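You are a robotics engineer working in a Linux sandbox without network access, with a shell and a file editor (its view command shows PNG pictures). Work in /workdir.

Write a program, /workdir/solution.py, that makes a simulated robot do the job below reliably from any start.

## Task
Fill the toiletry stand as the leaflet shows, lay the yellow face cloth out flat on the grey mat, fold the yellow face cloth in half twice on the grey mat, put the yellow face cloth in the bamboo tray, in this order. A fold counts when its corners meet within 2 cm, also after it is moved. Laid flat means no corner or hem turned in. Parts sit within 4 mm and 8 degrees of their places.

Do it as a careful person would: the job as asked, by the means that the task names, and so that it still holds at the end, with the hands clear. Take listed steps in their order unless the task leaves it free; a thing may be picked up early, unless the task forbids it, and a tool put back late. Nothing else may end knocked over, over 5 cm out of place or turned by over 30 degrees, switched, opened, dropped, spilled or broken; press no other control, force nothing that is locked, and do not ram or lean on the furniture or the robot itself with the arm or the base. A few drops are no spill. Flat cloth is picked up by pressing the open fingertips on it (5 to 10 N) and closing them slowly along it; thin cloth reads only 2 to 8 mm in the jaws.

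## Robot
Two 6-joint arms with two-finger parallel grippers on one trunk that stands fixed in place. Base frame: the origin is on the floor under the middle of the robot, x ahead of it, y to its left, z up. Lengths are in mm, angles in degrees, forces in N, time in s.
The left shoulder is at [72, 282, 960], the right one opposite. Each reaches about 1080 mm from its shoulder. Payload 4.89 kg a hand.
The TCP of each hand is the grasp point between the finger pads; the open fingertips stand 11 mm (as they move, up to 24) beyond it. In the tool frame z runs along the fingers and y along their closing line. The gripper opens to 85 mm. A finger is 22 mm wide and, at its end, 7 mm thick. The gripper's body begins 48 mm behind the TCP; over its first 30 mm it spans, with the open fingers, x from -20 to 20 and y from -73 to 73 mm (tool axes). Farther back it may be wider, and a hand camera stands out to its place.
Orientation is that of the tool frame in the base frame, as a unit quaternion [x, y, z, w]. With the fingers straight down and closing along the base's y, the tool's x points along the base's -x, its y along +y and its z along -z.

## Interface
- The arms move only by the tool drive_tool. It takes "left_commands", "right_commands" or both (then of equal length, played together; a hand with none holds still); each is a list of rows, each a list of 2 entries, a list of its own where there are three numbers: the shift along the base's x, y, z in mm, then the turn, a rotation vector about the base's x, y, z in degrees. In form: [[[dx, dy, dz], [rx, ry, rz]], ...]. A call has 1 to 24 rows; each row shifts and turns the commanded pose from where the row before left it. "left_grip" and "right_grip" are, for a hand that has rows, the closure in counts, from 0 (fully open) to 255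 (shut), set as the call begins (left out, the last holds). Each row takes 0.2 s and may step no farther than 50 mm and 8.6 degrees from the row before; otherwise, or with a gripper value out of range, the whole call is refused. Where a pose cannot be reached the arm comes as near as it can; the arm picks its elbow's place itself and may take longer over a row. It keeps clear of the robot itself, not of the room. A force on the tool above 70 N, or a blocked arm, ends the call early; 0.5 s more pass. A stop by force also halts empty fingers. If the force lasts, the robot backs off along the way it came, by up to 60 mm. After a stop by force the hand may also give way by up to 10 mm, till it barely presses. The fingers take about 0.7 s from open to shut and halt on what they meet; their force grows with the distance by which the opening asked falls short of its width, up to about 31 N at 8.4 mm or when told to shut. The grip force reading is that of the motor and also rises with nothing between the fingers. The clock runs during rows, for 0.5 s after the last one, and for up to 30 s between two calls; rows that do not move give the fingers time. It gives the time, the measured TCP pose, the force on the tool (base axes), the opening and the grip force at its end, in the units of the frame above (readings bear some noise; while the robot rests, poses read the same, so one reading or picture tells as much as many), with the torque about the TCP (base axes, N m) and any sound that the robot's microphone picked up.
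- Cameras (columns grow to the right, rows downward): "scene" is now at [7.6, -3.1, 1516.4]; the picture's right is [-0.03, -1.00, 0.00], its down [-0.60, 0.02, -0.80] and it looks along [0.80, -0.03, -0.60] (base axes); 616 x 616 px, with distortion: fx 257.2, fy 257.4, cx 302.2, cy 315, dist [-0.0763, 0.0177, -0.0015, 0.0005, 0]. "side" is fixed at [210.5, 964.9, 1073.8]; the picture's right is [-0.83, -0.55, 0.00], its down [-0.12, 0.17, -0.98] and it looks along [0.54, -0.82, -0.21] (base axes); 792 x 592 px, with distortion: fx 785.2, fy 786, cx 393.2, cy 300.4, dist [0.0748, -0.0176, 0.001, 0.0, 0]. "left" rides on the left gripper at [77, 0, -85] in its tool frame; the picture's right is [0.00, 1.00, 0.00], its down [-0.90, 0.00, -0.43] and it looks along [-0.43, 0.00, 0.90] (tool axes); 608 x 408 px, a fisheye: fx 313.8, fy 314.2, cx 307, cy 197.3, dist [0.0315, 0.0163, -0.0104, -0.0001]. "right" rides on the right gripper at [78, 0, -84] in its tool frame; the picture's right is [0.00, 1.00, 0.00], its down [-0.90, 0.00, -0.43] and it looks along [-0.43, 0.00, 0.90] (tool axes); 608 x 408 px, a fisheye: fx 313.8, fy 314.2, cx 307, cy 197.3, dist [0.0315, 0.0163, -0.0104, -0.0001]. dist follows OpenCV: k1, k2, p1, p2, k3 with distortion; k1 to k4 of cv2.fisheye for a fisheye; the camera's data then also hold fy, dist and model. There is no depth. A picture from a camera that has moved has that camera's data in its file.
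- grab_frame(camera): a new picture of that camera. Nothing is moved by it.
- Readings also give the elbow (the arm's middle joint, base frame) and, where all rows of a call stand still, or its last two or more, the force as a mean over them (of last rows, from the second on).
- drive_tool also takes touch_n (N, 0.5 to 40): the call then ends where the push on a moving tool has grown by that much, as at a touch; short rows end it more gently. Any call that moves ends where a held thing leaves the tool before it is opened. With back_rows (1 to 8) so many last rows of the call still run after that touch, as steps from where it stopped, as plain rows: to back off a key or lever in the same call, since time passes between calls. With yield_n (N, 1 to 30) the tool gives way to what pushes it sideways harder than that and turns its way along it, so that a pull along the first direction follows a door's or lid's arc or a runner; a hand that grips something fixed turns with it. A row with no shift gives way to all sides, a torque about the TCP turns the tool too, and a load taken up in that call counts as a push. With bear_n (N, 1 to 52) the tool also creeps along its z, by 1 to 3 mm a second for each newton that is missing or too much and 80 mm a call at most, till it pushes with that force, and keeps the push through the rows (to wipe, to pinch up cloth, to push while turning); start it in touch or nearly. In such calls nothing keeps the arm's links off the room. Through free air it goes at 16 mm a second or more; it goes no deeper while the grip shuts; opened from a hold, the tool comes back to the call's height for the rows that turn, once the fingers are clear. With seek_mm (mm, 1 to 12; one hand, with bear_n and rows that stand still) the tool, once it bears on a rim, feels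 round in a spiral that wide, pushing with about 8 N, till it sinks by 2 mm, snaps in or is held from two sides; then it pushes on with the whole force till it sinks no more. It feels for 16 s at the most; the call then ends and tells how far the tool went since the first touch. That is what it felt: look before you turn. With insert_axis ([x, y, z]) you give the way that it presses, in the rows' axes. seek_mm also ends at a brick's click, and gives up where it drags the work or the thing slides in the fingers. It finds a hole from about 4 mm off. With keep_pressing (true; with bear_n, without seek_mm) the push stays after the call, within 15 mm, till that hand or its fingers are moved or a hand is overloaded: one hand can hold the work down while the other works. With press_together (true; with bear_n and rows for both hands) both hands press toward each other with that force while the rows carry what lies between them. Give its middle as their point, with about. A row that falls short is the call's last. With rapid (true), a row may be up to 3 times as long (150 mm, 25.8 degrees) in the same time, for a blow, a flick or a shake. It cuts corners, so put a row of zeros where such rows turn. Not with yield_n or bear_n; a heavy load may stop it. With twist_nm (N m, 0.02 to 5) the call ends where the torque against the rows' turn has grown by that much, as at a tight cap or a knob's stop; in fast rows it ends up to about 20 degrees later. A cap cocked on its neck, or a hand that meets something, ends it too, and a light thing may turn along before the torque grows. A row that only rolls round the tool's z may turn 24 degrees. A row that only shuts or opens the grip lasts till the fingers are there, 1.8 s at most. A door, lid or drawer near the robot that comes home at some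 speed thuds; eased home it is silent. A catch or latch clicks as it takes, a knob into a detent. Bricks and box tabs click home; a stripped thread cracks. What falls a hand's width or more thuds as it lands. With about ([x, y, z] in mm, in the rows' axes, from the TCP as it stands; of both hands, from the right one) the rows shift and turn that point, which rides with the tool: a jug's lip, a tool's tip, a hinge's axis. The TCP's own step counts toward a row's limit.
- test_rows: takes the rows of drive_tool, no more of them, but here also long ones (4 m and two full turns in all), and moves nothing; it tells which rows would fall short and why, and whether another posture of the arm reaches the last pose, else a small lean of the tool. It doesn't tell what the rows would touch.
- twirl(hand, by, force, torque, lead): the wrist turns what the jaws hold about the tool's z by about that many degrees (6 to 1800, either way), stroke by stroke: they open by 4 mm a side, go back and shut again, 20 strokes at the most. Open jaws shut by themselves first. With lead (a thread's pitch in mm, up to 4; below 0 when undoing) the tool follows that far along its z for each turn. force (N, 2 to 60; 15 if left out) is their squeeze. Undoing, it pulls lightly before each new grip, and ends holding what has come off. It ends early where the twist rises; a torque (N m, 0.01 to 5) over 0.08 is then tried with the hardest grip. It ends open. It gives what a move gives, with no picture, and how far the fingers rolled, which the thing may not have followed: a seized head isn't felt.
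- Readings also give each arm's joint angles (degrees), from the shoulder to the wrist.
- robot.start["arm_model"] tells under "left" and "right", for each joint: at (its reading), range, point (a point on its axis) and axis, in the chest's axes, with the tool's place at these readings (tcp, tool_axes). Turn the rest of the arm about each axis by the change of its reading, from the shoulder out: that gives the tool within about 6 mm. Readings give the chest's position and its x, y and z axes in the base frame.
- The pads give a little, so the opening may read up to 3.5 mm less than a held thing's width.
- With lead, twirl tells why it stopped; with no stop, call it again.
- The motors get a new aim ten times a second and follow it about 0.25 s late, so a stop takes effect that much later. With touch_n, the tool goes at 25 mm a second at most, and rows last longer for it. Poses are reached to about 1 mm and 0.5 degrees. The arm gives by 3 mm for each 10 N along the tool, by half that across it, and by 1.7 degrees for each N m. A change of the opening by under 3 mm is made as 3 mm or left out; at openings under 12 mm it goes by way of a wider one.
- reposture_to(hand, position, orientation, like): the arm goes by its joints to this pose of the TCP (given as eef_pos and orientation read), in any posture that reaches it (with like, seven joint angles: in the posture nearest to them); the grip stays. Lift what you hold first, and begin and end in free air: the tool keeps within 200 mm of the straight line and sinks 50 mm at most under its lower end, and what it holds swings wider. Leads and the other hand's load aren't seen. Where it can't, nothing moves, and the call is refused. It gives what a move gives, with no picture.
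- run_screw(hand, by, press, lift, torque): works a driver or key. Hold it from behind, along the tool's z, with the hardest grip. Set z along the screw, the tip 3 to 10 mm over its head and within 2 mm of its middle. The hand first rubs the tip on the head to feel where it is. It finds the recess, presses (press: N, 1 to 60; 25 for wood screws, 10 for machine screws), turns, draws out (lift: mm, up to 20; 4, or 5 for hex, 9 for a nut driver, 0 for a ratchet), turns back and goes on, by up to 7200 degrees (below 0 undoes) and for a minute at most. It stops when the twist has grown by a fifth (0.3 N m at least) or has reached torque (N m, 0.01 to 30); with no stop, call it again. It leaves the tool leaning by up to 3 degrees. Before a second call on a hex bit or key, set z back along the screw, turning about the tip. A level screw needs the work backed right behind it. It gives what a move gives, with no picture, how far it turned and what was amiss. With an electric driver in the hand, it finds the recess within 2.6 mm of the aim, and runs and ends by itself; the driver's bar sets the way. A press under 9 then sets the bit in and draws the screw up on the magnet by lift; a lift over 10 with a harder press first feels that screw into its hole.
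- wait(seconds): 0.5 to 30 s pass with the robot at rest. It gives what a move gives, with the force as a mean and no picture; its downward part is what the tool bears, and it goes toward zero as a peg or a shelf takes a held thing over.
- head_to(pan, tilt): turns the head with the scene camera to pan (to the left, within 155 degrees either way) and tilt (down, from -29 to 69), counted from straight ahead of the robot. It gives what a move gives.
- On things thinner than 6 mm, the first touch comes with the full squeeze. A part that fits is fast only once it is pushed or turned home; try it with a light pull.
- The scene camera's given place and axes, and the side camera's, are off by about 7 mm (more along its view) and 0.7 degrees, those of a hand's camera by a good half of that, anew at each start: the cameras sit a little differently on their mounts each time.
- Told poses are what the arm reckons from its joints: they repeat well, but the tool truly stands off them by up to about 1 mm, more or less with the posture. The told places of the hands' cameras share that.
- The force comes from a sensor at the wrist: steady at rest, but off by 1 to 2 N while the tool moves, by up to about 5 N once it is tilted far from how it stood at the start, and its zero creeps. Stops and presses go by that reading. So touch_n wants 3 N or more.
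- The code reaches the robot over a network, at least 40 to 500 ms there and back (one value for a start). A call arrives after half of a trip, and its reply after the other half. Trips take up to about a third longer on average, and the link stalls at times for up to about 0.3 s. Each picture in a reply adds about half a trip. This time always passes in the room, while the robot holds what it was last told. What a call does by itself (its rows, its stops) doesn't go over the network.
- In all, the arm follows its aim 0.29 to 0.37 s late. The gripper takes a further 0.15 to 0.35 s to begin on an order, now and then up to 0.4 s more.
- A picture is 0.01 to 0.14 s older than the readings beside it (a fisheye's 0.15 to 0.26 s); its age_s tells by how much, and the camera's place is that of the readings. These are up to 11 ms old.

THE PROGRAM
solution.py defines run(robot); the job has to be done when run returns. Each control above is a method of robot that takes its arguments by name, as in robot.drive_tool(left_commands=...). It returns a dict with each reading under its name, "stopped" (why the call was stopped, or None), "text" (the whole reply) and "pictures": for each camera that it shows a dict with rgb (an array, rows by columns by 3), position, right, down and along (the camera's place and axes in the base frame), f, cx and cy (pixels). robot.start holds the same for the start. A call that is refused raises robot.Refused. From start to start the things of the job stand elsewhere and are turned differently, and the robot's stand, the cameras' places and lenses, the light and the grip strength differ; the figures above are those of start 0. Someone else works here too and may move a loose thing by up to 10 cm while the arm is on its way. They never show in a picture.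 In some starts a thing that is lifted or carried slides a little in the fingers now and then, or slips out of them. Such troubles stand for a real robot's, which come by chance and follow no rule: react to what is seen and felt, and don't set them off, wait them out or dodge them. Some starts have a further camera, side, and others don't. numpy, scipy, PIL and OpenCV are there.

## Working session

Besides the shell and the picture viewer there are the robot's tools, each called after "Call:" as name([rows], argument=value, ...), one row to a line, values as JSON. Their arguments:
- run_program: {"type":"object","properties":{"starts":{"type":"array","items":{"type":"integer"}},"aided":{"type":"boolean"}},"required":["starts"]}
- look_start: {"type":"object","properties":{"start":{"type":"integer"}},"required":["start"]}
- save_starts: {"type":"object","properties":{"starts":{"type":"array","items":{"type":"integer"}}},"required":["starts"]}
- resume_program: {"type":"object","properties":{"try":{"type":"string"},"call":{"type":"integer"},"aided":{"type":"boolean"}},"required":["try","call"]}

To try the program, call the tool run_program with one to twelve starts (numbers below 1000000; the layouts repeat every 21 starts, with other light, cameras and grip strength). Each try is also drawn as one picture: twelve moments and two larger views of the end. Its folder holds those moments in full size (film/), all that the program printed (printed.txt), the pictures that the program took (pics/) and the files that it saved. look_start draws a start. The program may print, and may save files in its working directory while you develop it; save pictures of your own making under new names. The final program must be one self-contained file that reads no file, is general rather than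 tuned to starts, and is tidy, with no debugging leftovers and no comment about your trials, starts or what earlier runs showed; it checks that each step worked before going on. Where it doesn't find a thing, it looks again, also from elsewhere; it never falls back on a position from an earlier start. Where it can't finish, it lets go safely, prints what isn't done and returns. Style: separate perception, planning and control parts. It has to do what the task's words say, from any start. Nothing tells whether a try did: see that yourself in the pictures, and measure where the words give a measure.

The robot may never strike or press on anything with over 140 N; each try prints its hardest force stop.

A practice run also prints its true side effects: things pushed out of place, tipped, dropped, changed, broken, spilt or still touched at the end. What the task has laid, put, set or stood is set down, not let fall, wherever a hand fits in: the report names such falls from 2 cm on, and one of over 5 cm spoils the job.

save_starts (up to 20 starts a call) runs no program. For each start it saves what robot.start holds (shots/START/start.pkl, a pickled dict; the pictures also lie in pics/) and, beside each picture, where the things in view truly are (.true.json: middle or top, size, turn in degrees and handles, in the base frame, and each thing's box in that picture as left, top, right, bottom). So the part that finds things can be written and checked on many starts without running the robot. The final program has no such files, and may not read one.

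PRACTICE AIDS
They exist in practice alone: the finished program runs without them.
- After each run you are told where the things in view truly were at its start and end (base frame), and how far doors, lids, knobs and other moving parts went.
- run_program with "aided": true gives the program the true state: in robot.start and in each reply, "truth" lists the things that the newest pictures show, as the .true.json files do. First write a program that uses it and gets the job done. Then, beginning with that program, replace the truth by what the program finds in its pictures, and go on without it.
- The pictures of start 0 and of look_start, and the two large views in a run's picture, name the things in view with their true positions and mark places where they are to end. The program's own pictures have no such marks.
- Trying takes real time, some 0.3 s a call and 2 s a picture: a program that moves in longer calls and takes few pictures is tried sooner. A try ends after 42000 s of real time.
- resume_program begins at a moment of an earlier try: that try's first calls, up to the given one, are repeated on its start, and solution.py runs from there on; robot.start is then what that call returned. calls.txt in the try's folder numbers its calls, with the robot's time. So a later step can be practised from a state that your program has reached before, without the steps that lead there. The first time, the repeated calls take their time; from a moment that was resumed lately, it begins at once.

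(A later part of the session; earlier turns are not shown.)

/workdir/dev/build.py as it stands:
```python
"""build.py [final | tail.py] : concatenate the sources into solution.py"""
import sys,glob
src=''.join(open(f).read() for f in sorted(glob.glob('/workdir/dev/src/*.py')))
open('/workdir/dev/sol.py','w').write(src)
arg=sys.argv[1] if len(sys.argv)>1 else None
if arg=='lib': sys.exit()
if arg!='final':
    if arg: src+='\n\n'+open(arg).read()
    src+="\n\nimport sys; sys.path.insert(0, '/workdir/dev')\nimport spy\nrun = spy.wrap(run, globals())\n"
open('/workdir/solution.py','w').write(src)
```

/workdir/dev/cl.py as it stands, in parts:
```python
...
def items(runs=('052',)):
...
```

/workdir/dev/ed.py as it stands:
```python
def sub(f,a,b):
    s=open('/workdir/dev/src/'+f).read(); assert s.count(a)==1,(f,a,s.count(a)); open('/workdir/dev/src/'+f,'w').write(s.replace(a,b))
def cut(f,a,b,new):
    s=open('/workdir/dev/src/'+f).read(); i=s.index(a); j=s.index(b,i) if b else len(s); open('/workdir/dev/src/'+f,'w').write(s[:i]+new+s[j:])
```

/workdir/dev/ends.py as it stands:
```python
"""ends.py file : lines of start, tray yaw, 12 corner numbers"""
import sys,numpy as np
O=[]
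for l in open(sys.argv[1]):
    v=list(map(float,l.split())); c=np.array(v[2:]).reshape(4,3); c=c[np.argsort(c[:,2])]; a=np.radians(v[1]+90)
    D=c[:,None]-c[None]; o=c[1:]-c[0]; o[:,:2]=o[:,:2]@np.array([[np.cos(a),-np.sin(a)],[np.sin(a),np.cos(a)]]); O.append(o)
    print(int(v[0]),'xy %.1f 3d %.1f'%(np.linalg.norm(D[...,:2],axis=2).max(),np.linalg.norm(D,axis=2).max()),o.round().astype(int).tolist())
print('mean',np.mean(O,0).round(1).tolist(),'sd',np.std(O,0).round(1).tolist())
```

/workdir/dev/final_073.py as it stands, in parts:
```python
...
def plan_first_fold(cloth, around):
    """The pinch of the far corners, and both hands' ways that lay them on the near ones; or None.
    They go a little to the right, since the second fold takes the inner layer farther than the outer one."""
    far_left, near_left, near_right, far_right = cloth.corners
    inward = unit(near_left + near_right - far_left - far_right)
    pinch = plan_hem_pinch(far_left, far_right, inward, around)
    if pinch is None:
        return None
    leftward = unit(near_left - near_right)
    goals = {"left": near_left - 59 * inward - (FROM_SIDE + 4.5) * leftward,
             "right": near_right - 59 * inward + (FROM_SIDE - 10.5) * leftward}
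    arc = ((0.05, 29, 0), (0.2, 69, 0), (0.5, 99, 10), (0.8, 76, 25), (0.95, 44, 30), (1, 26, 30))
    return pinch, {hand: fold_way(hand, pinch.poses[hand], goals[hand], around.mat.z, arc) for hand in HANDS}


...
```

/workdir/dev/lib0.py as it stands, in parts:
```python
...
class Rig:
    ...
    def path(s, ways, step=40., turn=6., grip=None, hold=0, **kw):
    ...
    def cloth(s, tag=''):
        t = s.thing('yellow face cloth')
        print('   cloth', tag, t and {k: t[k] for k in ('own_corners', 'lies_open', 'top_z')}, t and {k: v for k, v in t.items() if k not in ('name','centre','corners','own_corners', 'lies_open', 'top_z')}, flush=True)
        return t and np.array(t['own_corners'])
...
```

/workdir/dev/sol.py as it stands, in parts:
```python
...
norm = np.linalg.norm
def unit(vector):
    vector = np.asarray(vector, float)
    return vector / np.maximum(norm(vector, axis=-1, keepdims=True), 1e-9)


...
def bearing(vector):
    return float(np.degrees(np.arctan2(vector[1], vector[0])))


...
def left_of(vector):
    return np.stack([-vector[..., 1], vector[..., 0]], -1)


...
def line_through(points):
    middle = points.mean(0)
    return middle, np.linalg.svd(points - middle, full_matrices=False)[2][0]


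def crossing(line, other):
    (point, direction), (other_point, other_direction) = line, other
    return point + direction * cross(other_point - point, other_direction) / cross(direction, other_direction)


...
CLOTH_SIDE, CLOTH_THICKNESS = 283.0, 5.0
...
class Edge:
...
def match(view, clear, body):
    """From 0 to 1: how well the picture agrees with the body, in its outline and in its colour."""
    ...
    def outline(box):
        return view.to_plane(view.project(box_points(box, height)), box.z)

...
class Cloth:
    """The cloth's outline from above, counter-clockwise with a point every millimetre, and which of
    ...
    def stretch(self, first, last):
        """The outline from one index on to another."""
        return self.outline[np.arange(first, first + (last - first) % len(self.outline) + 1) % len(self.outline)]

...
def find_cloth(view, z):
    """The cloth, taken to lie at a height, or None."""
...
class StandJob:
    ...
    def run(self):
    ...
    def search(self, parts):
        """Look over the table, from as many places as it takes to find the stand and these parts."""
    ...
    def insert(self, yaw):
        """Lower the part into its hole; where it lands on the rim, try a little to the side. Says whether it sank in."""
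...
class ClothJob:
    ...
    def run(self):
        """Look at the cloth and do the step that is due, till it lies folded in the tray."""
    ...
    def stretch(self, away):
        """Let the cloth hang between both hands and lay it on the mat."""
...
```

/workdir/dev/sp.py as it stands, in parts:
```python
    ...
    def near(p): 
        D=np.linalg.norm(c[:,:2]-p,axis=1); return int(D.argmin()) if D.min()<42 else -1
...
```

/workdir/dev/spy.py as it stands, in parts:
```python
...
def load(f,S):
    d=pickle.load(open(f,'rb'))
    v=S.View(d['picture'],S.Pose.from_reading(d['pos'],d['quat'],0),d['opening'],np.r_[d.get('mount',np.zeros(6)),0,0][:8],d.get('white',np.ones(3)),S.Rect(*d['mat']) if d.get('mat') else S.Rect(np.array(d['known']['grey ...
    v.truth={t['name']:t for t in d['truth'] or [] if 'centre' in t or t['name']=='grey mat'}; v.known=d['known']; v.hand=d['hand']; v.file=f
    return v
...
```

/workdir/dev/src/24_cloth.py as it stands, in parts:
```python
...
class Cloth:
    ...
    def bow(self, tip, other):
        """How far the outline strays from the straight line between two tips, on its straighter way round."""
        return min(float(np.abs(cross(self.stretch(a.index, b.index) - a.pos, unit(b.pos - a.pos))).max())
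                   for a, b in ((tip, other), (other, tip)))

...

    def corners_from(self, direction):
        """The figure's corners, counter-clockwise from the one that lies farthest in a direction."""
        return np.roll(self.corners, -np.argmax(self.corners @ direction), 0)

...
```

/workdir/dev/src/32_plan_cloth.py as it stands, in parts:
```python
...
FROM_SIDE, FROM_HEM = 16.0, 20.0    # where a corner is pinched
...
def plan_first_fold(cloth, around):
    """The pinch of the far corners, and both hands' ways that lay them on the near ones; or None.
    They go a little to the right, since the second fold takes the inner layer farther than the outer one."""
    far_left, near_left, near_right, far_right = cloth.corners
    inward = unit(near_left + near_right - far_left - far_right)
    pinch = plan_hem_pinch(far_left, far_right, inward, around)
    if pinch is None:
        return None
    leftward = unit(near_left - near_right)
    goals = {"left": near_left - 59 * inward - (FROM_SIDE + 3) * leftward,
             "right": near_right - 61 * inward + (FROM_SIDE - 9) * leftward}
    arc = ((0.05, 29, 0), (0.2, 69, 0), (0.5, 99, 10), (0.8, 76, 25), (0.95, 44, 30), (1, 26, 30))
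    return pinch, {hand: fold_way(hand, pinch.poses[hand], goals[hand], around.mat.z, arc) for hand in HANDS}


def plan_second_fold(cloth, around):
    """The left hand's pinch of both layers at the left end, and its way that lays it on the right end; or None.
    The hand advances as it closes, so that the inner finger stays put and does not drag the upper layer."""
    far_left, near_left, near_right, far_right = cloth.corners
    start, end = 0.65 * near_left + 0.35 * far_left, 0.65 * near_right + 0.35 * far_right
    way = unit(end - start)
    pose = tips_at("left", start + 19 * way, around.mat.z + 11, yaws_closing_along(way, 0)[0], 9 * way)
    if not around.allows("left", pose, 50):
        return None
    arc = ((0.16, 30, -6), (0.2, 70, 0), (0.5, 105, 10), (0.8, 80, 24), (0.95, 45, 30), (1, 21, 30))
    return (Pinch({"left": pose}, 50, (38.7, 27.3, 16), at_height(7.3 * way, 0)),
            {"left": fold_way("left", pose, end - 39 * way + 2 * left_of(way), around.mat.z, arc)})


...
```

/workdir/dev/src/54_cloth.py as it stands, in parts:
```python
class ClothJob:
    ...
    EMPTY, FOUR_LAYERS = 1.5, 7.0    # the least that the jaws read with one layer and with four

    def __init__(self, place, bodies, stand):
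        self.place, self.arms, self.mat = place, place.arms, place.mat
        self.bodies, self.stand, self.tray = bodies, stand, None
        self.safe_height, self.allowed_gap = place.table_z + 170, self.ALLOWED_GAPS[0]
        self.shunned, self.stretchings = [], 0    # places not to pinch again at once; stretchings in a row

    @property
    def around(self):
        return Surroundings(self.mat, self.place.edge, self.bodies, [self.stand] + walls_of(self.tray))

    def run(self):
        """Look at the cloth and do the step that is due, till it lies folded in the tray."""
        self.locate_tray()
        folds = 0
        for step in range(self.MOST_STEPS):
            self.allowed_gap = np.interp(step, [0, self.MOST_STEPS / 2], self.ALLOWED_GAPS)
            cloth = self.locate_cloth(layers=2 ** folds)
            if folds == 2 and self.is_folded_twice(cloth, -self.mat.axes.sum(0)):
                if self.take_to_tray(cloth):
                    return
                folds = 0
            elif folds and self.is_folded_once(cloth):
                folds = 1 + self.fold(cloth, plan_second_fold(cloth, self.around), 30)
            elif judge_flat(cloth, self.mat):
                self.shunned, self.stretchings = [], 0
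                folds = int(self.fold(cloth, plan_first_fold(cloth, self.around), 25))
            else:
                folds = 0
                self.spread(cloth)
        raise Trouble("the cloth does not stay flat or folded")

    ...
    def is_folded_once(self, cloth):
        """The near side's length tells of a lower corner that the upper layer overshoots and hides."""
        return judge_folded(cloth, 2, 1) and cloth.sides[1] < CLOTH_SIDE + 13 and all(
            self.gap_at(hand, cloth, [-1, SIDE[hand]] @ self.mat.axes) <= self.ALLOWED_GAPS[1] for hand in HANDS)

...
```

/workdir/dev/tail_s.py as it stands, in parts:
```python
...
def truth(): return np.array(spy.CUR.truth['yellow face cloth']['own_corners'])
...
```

```bash
cd /workdir/dev; cat > f1d.py <<'E'
import sys,glob,numpy as np,re,ast
np.set_printoptions(precision=1,suppress=True,linewidth=220)
R=[]
for r in sys.argv[1:]:
  for d in sorted(glob.glob('/workdir/runs/%03d_*'%int(r))):
    c=None; st=None; L=open(d+'/log.txt').read().splitlines()
    for i,l in enumerate(L):
        if l.startswith('      C'): c=np.array(eval(l[8:l.rindex(']')+1]),float)
        if '> find_cloth Cloth([' in l: K=np.array(ast.literal_eval(l[l.index('[['):l.rindex(']]')+2]),float)
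        if '> plan_first_fold (' in l:
            idx=[np.linalg.norm(c[:,:2]-k,axis=1).argmin() for k in K]; st=dict(K=K,c0=c[idx],H={}); u=K[1]-K[2]+K[0]-K[3]; u/=np.linalg.norm(u); A=np.array([[u[1],-u[0]],u])
        if st is None: continue
        m=re.match(r'\[\d+\] (\w+) t=\d+ L\[(.*?)\].* R\[(.*?)\]',l)
        if m and m[1]=='lead': st['c1']=c[idx]; st['h1']=h
        if m and m[1]=='release' and 'c2' not in st and 'c1' in st: st['c2']=c[idx]; st['h2']=h
        if m: h=np.array([m[2].split(),m[3].split()],float)
        if '> judge_folded' in l:
            if 'c2' in st:
                f=lambda v:(v[...,:2]@A.T); F=[0,3]; N=[1,2]; c3=c[idx]
                R.append(np.array([f(c3[F]-c3[N]),f(st['c0'][F][:,:2]-st['K'][F]),f(st['c0'][N][:,:2]-st['K'][N]),f(st['c1'][F]-st['h1']),f(st['c1'][N]-st['c0'][N]),f(st['c2'][F]-st['h2']),f(st['c2'][F]-st['c2'][N]),f(c3[F]-st['c2'][F]),f(c3[N]-st['c1'][N])]).reshape(9,4))
            st=None
R=np.array(R); ok=(np.abs(R[:,0,[0,2]]).max(1)<22)&(R[:,0,[1,3]].max(1)<6); print(len(R),ok.sum()); R=R[ok]
for i,n in enumerate('gap far_err near_err far-hand drag top-hand_end gap_end release bottom_later'.split()):
    print('%-13s'%n,'mean',R[:,i].mean(0),'sd',R[:,i].std(0),'corr',np.array([np.corrcoef(R[:,i,k],R[:,0,k])[0,1] for k in range(4)]).round(2).tolist(),'corr s',np.array([np.corrcoef(R[:,i,k],R[:,0,1]+R[:,0,3])[0,1] for k in range(4)]).round(2).tolist())
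print(np.corrcoef(R[:,0].T).round(2).tolist())
E
python3 f1d.py 71 74; python3 f1d.py 70
```

```text
45 41
gap           mean [-2.5 -8.8  4.4 -5.4] sd [5.1 4.3 3.8 3.6] corr [1.0, 1.0, 1.0, 1.0] corr s [0.56, 0.98, -0.2, 0.97]
far_err       mean [-0.8 -1.5 -1.6  1. ] sd [2.5 2.3 2.4 2.2] corr [-0.25, 0.4, -0.21, 0.36] corr s [-0.36, 0.43, 0.18, 0.41]
near_err      mean [-0.4  0.1 -1.1  0.2] sd [2.  2.1 1.4 1.4] corr [-0.18, -0.61, -0.01, -0.42] corr s [0.14, -0.58, 0.41, -0.33]
far-hand      mean [  1.4  13.6   0.8 -12.9] sd [1.9 3.4 0.6 4.4] corr [-0.1, 0.41, -0.05, 0.38] corr s [-0.08, 0.36, -0.15, 0.29]
drag          mean [14.3  0.3 15.2 -0.1] sd [2.2 2.  2.3 1.9] corr [-0.38, -0.59, -0.26, -0.48] corr s [-0.32, -0.55, 0.19, -0.52]
top-hand_end  mean [ 12.6  13.9  11.2 -12.7] sd [3.9 3.4 4.5 4.1] corr [-0.02, 0.39, 0.05, 0.39] corr s [-0.1, 0.36, -0.17, 0.3]
gap_end       mean [46.  -6.  45.7 -6. ] sd [5.5 5.  6.4 5.2] corr [0.19, 0.71, 0.19, 0.61] corr s [-0.02, 0.67, -0.25, 0.53]
release       mean [-48.9  -2.5 -41.5   0.4] sd [6.3 3.8 6.7 4.1] corr [0.68, 0.25, 0.39, 0.08] corr s [0.44, 0.29, 0.11, 0.15]
bottom_later  mean [-0.4  0.2 -0.2 -0.1] sd [1.1 0.7 0.4 0.3] corr [0.12, 0.19, -0.0, -0.17] corr s [-0.2, 0.22, -0.22, -0.23]
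[[1.0, 0.53, 0.08, 0.57], [0.53, 1.0, -0.18, 0.89], [0.08, -0.18, 1.0, -0.21], [0.57, 0.89, -0.21, 1.0]]
23 23
gap           mean [ -7.2 -12.8   7.   -8.8] sd [4.8 3.3 4.4 4. ] corr [1.0, 1.0, 1.0, 1.0] corr s [0.19, 0.91, -0.46, 0.94]
far_err       mean [-1.6 -0.6 -1.6  1.3] sd [1.9 1.4 2.  2.5] corr [-0.26, 0.29, -0.41, 0.65] corr s [0.16, 0.19, 0.04, 0.66]
near_err      mean [ 0.4 -0.  -1.   0.2] sd [1.4 1.5 1.4 1.1] corr [0.43, -0.31, -0.12, -0.29] corr s [0.15, -0.21, 0.02, -0.34]
far-hand      mean [  1.3  10.6   1.5 -10.2] sd [0.8 6.2 0.8 5.3] corr [0.07, 0.09, 0.18, 0.61] corr s [-0.22, -0.15, -0.12, 0.47]
drag          mean [14.7  0.1 15.7 -0.2] sd [2.7 1.4 1.9 1.4] corr [-0.34, -0.67, -0.18, -0.3] corr s [-0.28, -0.54, 0.11, -0.4]
top-hand_end  mean [ 11.1  13.6  11.6 -12.4] sd [4.1 5.9 4.1 3.6] corr [-0.34, 0.11, -0.31, 0.64] corr s [0.02, -0.09, -0.04, 0.64]
gap_end       mean [41.2 -9.1 45.2 -8.4] sd [5.8 6.5 5.1 4.5] corr [-0.22, 0.34, -0.16, 0.68] corr s [0.13, 0.12, -0.07, 0.69]
release       mean [-48.8  -3.5 -38.3  -0.5] sd [8.2 6.2 7.3 3.4] corr [0.74, 0.19, 0.73, 0.27] corr s [0.02, 0.38, -0.23, 0.19]
bottom_later  mean [-0.4  0.3 -0.1  0. ] sd [1.  0.9 0.3 0. ] corr [0.01, 0.12, 0.12, -0.02] corr s [-0.05, 0.14, 0.19, -0.06]
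[[1.0, 0.3, 0.21, 0.07], [0.3, 1.0, -0.32, 0.72], [0.21, -0.32, 1.0, -0.52], [0.07, 0.72, -0.52, 1.0]]
```

```bash
cd /workdir/dev; cat >> f1d.py <<'E'
s=(R[:,0,1]+R[:,0,3])/2; my=lambda i:(R[:,i,1]+R[:,i,3])/2
def reg(y,name,*X):
    A=np.c_[np.ones(len(y)),np.array(X).T]; b=np.linalg.lstsq(A,y,rcond=None)[0]; print(name,'sd %.1f -> %.1f'%(y.std(),(y-A@b).std()),b.round(2).tolist())
reg(s,'far_err',my(1)); reg(s,'far,near',my(1),my(2)); reg(s,'drag',my(4)); reg(s,'near+drag',my(2)+my(4)); reg(s,'far,near,drag',my(1),my(2),my(4)); reg(s,'farhand,near+drag',my(3),my(2)+my(4)); reg(s,'gap_end',my(6))
reg(my(4),'drag y by drag x',R[:,4,0]-R[:,4,2])
reg(s,'s by dragx',R[:,4,0]-R[:,4,2])
for k in (0,2): reg(R[:,0,k],'x%d'%k,R[:,1,k],R[:,2,k],R[:,4,k],s)
E
python3 f1d.py 71 74 | tail -11; python3 f1d.py 70 | tail -11
```

```text
far_err sd 3.8 -> 3.2 [-6.86, 1.19]
far,near sd 3.8 -> 2.5 [-6.69, 0.96, -1.48]
drag sd 3.8 -> 3.2 [-7.01, -1.13]
near+drag sd 3.8 -> 2.4 [-6.81, -1.24]
far,near,drag sd 3.8 -> 2.1 [-6.67, 0.63, -1.47, -0.83]
farhand,near+drag sd 3.8 -> 2.4 [-6.88, 0.16, -1.16]
gap_end sd 3.8 -> 2.7 [-3.35, 0.63]
drag y by drag x sd 1.9 -> 1.4 [0.47, 0.38]
s by dragx sd 3.8 -> 3.6 [-7.55, -0.45]
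x0 sd 5.1 -> 3.9 [8.8, -0.09, -0.6, -0.46, 0.7]
x2 sd 3.8 -> 3.5 [10.2, -0.45, 0.22, -0.47, -0.13]
far_err sd 3.4 -> 2.4 [-11.49, 1.75]
far,near sd 3.4 -> 2.2 [-11.36, 1.65, -0.94]
drag sd 3.4 -> 2.9 [-10.93, -1.29]
near+drag sd 3.4 -> 2.7 [-10.81, -1.18]
far,near,drag sd 3.4 -> 2.0 [-11.33, 1.42, -0.88, -0.76]
farhand,near+drag sd 3.4 -> 2.6 [-10.87, 0.28, -1.1]
gap_end sd 3.4 -> 2.9 [-6.84, 0.46]
drag y by drag x sd 1.3 -> 1.1 [0.12, 0.18]
s by dragx sd 3.4 -> 3.2 [-11.1, -0.25]
x0 sd 4.8 -> 3.9 [2.22, -0.86, 1.0, -0.66, 0.15]
x2 sd 4.4 -> 3.3 [8.28, -0.98, 0.02, -0.56, -0.54]
```

```bash
cd /workdir/dev; python3 build.py lib; cat > f1e.py <<'E'
import sys,glob,numpy as np,re,ast,pickle,spy,sol as S
D=[]
for r in (67,68,69,70,71,74):
  for d in sorted(glob.glob('/workdir/runs/%03d_*'%r)):
    try: L=open(d+'/log.txt').read().splitlines()
    except: continue
    c=None; st=None
    for l in L:
        if l.startswith('      C'): c=np.array(eval(l[8:l.rindex(']')+1]),float)
        m=re.match(r'\[(\d+)\] look \w+ locate_cloth',l)
        if m: n=int(m[1])
        if '> plan_first_fold (' in l:
            v=spy.load(d+'/v%03d_locate_cloth.pkl'%n,S); cl=S.find_cloth(v,v.mat.z+3)
            if 'yellow face cloth' not in v.truth: continue
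            t=np.array(v.truth['yellow face cloth']['own_corners']); idx=[np.linalg.norm(t[:,:2]-k,axis=1).argmin() for k in cl.corners]
            st=dict(run=r,d=d,n=n,outline=cl.outline,seen=cl.seen,true=t[idx],origin=v.origin,matz=v.mat.z,mat=v.mat.centre,truemat=v.known['grey mat']['top'])
        if '> judge_folded' in l and st:
            st['after']=c[idx]; D.append(st); st=None
pickle.dump(D,open('/tmp/flats.pkl','wb')); print(len(D))
E
timeout 560 python3 f1e.py; cat > f1f.py <<'E'
import pickle,numpy as np,sol as S
from sol import *
np.set_printoptions(precision=1,suppress=True,linewidth=220)
D=pickle.load(open('/tmp/flats.pkl','rb'))
def legs(cl,a,b):
    out=[]
    for k in cl.corners:
        i=norm(cl.outline-k,axis=1).argmin(); out.append(crossing(line_through(cl.stretch(i-b,i-a)),line_through(cl.stretch(i+a,i+b))))
    return np.array(out)
def extreme(cl):
    return np.array([cl.outline[(cl.outline@unit(k-cl.centre)).argmax()] for k in cl.corners])
def nearest(cl):
    return np.array([cl.outline[norm(cl.outline-k,axis=1).argmin()] for k in cl.corners])
E={'figure':lambda c:c.corners,'8-39':lambda c:legs(c,8,39),'5-25':lambda c:legs(c,5,25),'4-16':lambda c:legs(c,4,16),'8-60':lambda c:legs(c,8,60),'extreme':extreme,'nearest':nearest}
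if __name__=='__main__':
  for n,f in E.items():
    err=[]; gap=[]
    for d in D:
        cl=Cloth(d['outline'],d['seen'],746); e=d['true'][:,:2]-f(cl); err.append(e)
    err=np.array(err); rel=(err[:,0,1]+err[:,3,1]-err[:,1,1]-err[:,2,1])/2
    print('%-8s'%n,'mean',err.mean(0).ravel(),'sd',err.std(0).ravel(),'far-near y %.1f %.1f'%(rel.mean(),rel.std()))
E
python3 f1f.py
```

```text
68
figure   mean [-1.1 -1.  -0.1  0.1 -1.1  0.2 -1.5  1.3] sd [2.3 2.2 1.8 1.9 1.4 1.3 2.3 2.3] far-near y -0.0 2.2
8-39     mean [-1.5 -2.1 -1.3 -0.2 -1.8  0.5 -1.6  2.7] sd [2.2 2.2 1.3 1.4 0.9 1.3 1.7 2. ] far-near y 0.2 1.6
5-25     mean [-1.6 -1.3 -1.5 -0.1 -1.9  0.2 -1.7  2. ] sd [2.  1.9 1.1 1.2 0.8 1.  1.6 1.7] far-near y 0.3 1.4
4-16     mean [-1.4 -0.5 -1.6  0.1 -2.   0.1 -1.5  1.3] sd [2.  1.6 1.  1.2 0.8 1.  1.7 1.6] far-near y 0.3 1.3
8-60     mean [-1.  -1.8 -1.2 -0.2 -2.   0.6 -1.2  2.6] sd [2.3 1.9 1.5 1.4 0.9 1.2 1.9 1.9] far-near y 0.2 1.4
extreme  mean [ 0.3  1.1 -2.8  1.5 -3.4 -1.3  0.2 -0.5] sd [2.  1.3 0.9 1.3 0.8 0.9 1.9 1.4] far-near y 0.2 1.2
nearest  mean [ 0.6  1.  -2.4  2.1 -3.2 -1.7  0.4 -0.6] sd [2.2 1.7 1.  1.2 0.9 1.  2.  1.9] far-near y -0.0 1.8
```

```bash
cd /workdir/dev; cat > f1g.py <<'E'
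from f1f import *
def reg(y,name,X,G):
    A=np.c_[G,np.array(X).T] if len(X) else G; b=np.linalg.lstsq(A,y,rcond=None)[0]; r=y-A@b; H=np.diag(A@np.linalg.pinv(A)); print('%-22s'%name,'loo sd %.2f'%(r/(1-H+1e-9)).std(),b.round(2).tolist())
rows=[]
for d in D:
    cl=Cloth(d['outline'],d['seen'],746); K=cl.corners; u=unit(K[1]-K[2]+K[0]-K[3]); A=np.array([[u[1],-u[0]],u]); g=(d['after'][[0,3]]-d['after'][[1,2]])[:,:2]@A.T
    if np.abs(g[:,0]).max()>22 or g[:,1].max()>6 or d['run']<70: continue
    r={n:(f(cl)-K)@A.T for n,f in E.items()}; r['true']=(d['true'][:,:2]-K)@A.T; r['K']=(K-K.mean(0))@A.T; r['g']=g; r['run']=d['run']; r['rot']=bearing(u)-90; rows.append(r)
G=np.array([[r['run']==70,r['run']!=70] for r in rows],float); s=np.array([r['g'][:,1].mean() for r in rows]); print(len(s))
far=lambda n,k=1:np.array([r[n][[0,3],k].mean() for r in rows]); near=lambda n,k=1:np.array([r[n][[1,2],k].mean() for r in rows])
reg(s,'none',[],G)
for n in list(E)[1:]+['true']: reg(s,n,[far(n)-near(n)],G)
shear=far('K')-near('K'); print('shear sd',shear.std()); rot=np.array([r['rot'] for r in rows])
lr=np.array([r['K'][0,0]-r['K'][1,0]-r['K'][3,0]+r['K'][2,0] for r in rows])
for n in ('4-16','5-25','extreme'):
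    reg(s,n+' sep',[far(n),near(n)],G); reg(s,n+' shear',[far(n)-near(n),shear],G); reg(s,n+' shear lr rot',[far(n)-near(n),shear,lr,rot],G)
for h,(f,m) in enumerate(((0,1),(3,2))):
    x=np.array([r['g'][h,0] for r in rows]); reg(x,'x none',[],G)
    for n in ('4-16','extreme'):
        F=[np.array([r[n][f,0] for r in rows]),np.array([r[n][m,0] for r in rows]),np.array([r['K'][f,0]-r['K'][m,0]-283 for r in rows]),far(n)-near(n),shear]; reg(x,'x '+n,F,G)
E
python3 f1g.py
```

```text
64
none                   loo sd 3.78 [-10.84, -7.13]
8-39                   loo sd 3.29 [-10.81, -6.75, 0.99]
5-25                   loo sd 3.14 [-10.66, -6.67, 1.09]
4-16                   loo sd 3.03 [-10.84, -6.61, 1.19]
8-60                   loo sd 3.10 [-10.78, -6.65, 1.29]
extreme                loo sd 2.98 [-10.98, -6.62, 1.28]
nearest                loo sd 3.39 [-11.06, -7.03, 1.41]
true                   loo sd 2.61 [-11.16, -6.78, 1.23]
shear sd 4.150304092592487
4-16 sep               loo sd 3.04 [-10.96, -6.63, 0.97, -1.67]
4-16 shear             loo sd 3.07 [-10.85, -6.6, 1.19, 0.01]
4-16 shear lr rot      loo sd 3.15 [-11.06, -6.59, 1.19, 0.01, -0.27, 0.33]
5-25 sep               loo sd 3.14 [-10.68, -6.69, 0.89, -1.63]
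5-25 shear             loo sd 3.17 [-10.66, -6.67, 1.09, -0.0]
5-25 shear lr rot      loo sd 3.23 [-10.89, -6.63, 1.1, 0.01, -0.27, 0.39]
extreme sep            loo sd 3.01 [-11.03, -6.61, 1.16, -1.54]
extreme shear          loo sd 3.01 [-11.0, -6.61, 1.28, 0.01]
extreme shear lr rot   loo sd 3.16 [-11.22, -6.56, 1.28, 0.03, -0.2, 0.39]
x none                 loo sd 5.19 [-7.21, -2.53]
x 4-16                 loo sd 4.93 [-6.29, -1.51, -0.85, -0.33, 0.3, 0.39, -0.41]
x extreme              loo sd 4.97 [-6.11, -1.15, -0.61, -0.73, 0.43, 0.42, -0.37]
x none                 loo sd 4.16 [6.98, 4.42]
x 4-16                 loo sd 4.48 [6.72, 4.16, -0.44, 0.05, 0.09, -0.27, 0.11]
x extreme              loo sd 4.54 [5.78, 3.1, -0.09, 0.41, 0.14, -0.37, -0.01]
```

```bash
cd /workdir/dev; cat > opt.py <<'E'
import sys,subprocess,re,ast,numpy as np
from scipy.optimize import minimize
def tray(r): return np.array([ast.literal_eval(re.search(r'(\[\[.*\]\])',l)[1]) for l in subprocess.run(['python3','stages.py',str(r)],capture_output=True,text=True).stdout.splitlines() if l.startswith('  tray') and int(l.split('xy')[-1])<35],float)[:,:,:2]
e=np.array([ast.literal_eval(re.search(r'(\[\[.*\]\])',l)[1]) for l in subprocess.run(['python3','ends.py','e073.txt'],capture_output=True,text=True).stdout.splitlines()[:-1]],float)[:,:,:2]
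# settings: s, right goal, goal2
SET={70:(6,59,40),71:(3,59,40),74:(3,61,39),73:(4.5,59,38)}
def shift(ds,dr,dg,dx,dl): return np.array([[dr+0.6*ds,-ds],[dx+(dl-0.6*ds)/2,dg],[dx-(dl-0.6*ds)/2,dg-ds]])
X=np.concatenate([(e if r==73 else tray(r))+shift(4.5-s,59-g,38-g2,0,0) for r,(s,g,g2) in SET.items()]); print(len(X),X.mean(0).round(1).tolist(),X.std(0).round(1).tolist())
def gaps(p,X=X):
    Y=np.concatenate([np.zeros((len(X),1,2)),X+shift(*p)],1); return np.linalg.norm(Y[:,:,None]-Y[:,None],axis=3).max((1,2))
f=lambda p:np.log(np.mean(np.exp(gaps(p)/3)))
r=minimize(f,np.zeros(5),method='Powell'); print('ds dr dg dx dl',r.x.round(1))
for p in (np.zeros(5),r.x): g=gaps(p); print(g.mean().round(1),g.std().round(1),(g>17).mean().round(2),(g>19.5).mean().round(2))
C=np.corrcoef(X.reshape(-1,6).T); print(C.round(2))
E
python3 opt.py
```

```text
59 [[4.4, -9.3], [0.6, -9.0], [0.3, 1.9]] [[3.6, 4.6], [4.3, 4.7], [4.2, 5.6]]
ds dr dg dx dl [ 0.6 -6.9 -0.4 -1.3 -1. ]
15.8 2.5 0.29 0.1
15.0 2.5 0.22 0.02
[[ 1.   -0.22  0.31  0.08  0.43 -0.3 ]
 [-0.22  1.    0.13  0.54 -0.2   0.8 ]
 [ 0.31  0.13  1.   -0.18  0.42 -0.  ]
 [ 0.08  0.54 -0.18  1.   -0.1   0.45]
 [ 0.43 -0.2   0.42 -0.1   1.   -0.54]
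 [-0.3   0.8  -0.    0.45 -0.54  1.  ]]
```

```bash
cd /workdir/dev; python3 - <<'E'
from ed import *
sub('24_cloth.py','''    def corners_from(self, direction):
''','''    @property
    def own_corners(self):
        """The outline's own corners, in the figure's order: truer than the figure's where the sides bow."""
        diagonals = unit(self.corners - self.centre)
        return self.outline[(self.outline @ diagonals.T).argmax(0)] + CLOTH_THICKNESS / 2 * diagonals

    def corners_from(self, direction):
''')
sub('32_plan_cloth.py','''    far_left, near_left, near_right, far_right = cloth.corners
    inward =''','''    far_left, near_left, near_right, far_right = cloth.own_corners
    inward =''')
sub('32_plan_cloth.py','(FROM_SIDE + 3) * leftward','(FROM_SIDE + 4.5) * leftward')
sub('32_plan_cloth.py','near_right - 61 * inward + (FROM_SIDE - 9) * leftward','near_right - 55 * inward + (FROM_SIDE - 10.5) * leftward')
sub('32_plan_cloth.py','end - 39 * way + 2 * left_of(way)','end - 38 * way + left_of(way)')
sub('54_cloth.py','CLOTH_SIDE + 13','CLOTH_SIDE + 14')
sub('54_cloth.py','[0, self.MOST_STEPS / 2]','[0.2 * self.MOST_STEPS, 0.8 * self.MOST_STEPS]')
E
python3 build.py; python3 - <<'E'
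import sys; sys.path.insert(0,'/workdir/dev')
from f1f import *
e=np.array([Cloth(d['outline'],d['seen'],746).own_corners-Cloth(d['outline'],d['seen'],746).corners for d in D]); print(e.mean(0),e.std(0),np.abs(e).max(0))
E
```

```text
[[ 0.4 -0.3]
 [ 0.9  0.3]
 [ 0.6 -0.2]
 [ 0.   0. ]] [[1.6 1.9]
 [1.3 1.3]
 [1.  1.1]
 [1.9 1.8]] [[4.4 7. ]
 [7.1 3.4]
 [2.8 3.6]
 [6.  4.6]]
```

```bash
cd /workdir/dev; sed -i 's/own_corners/corner_points/' src/*.py; python3 build.py; grep -n corner_points src/*.py
```

```text
src/24_cloth.py:86:    def corner_points(self):
src/32_plan_cloth.py:188:    far_left, near_left, near_right, far_right = cloth.corner_points
```

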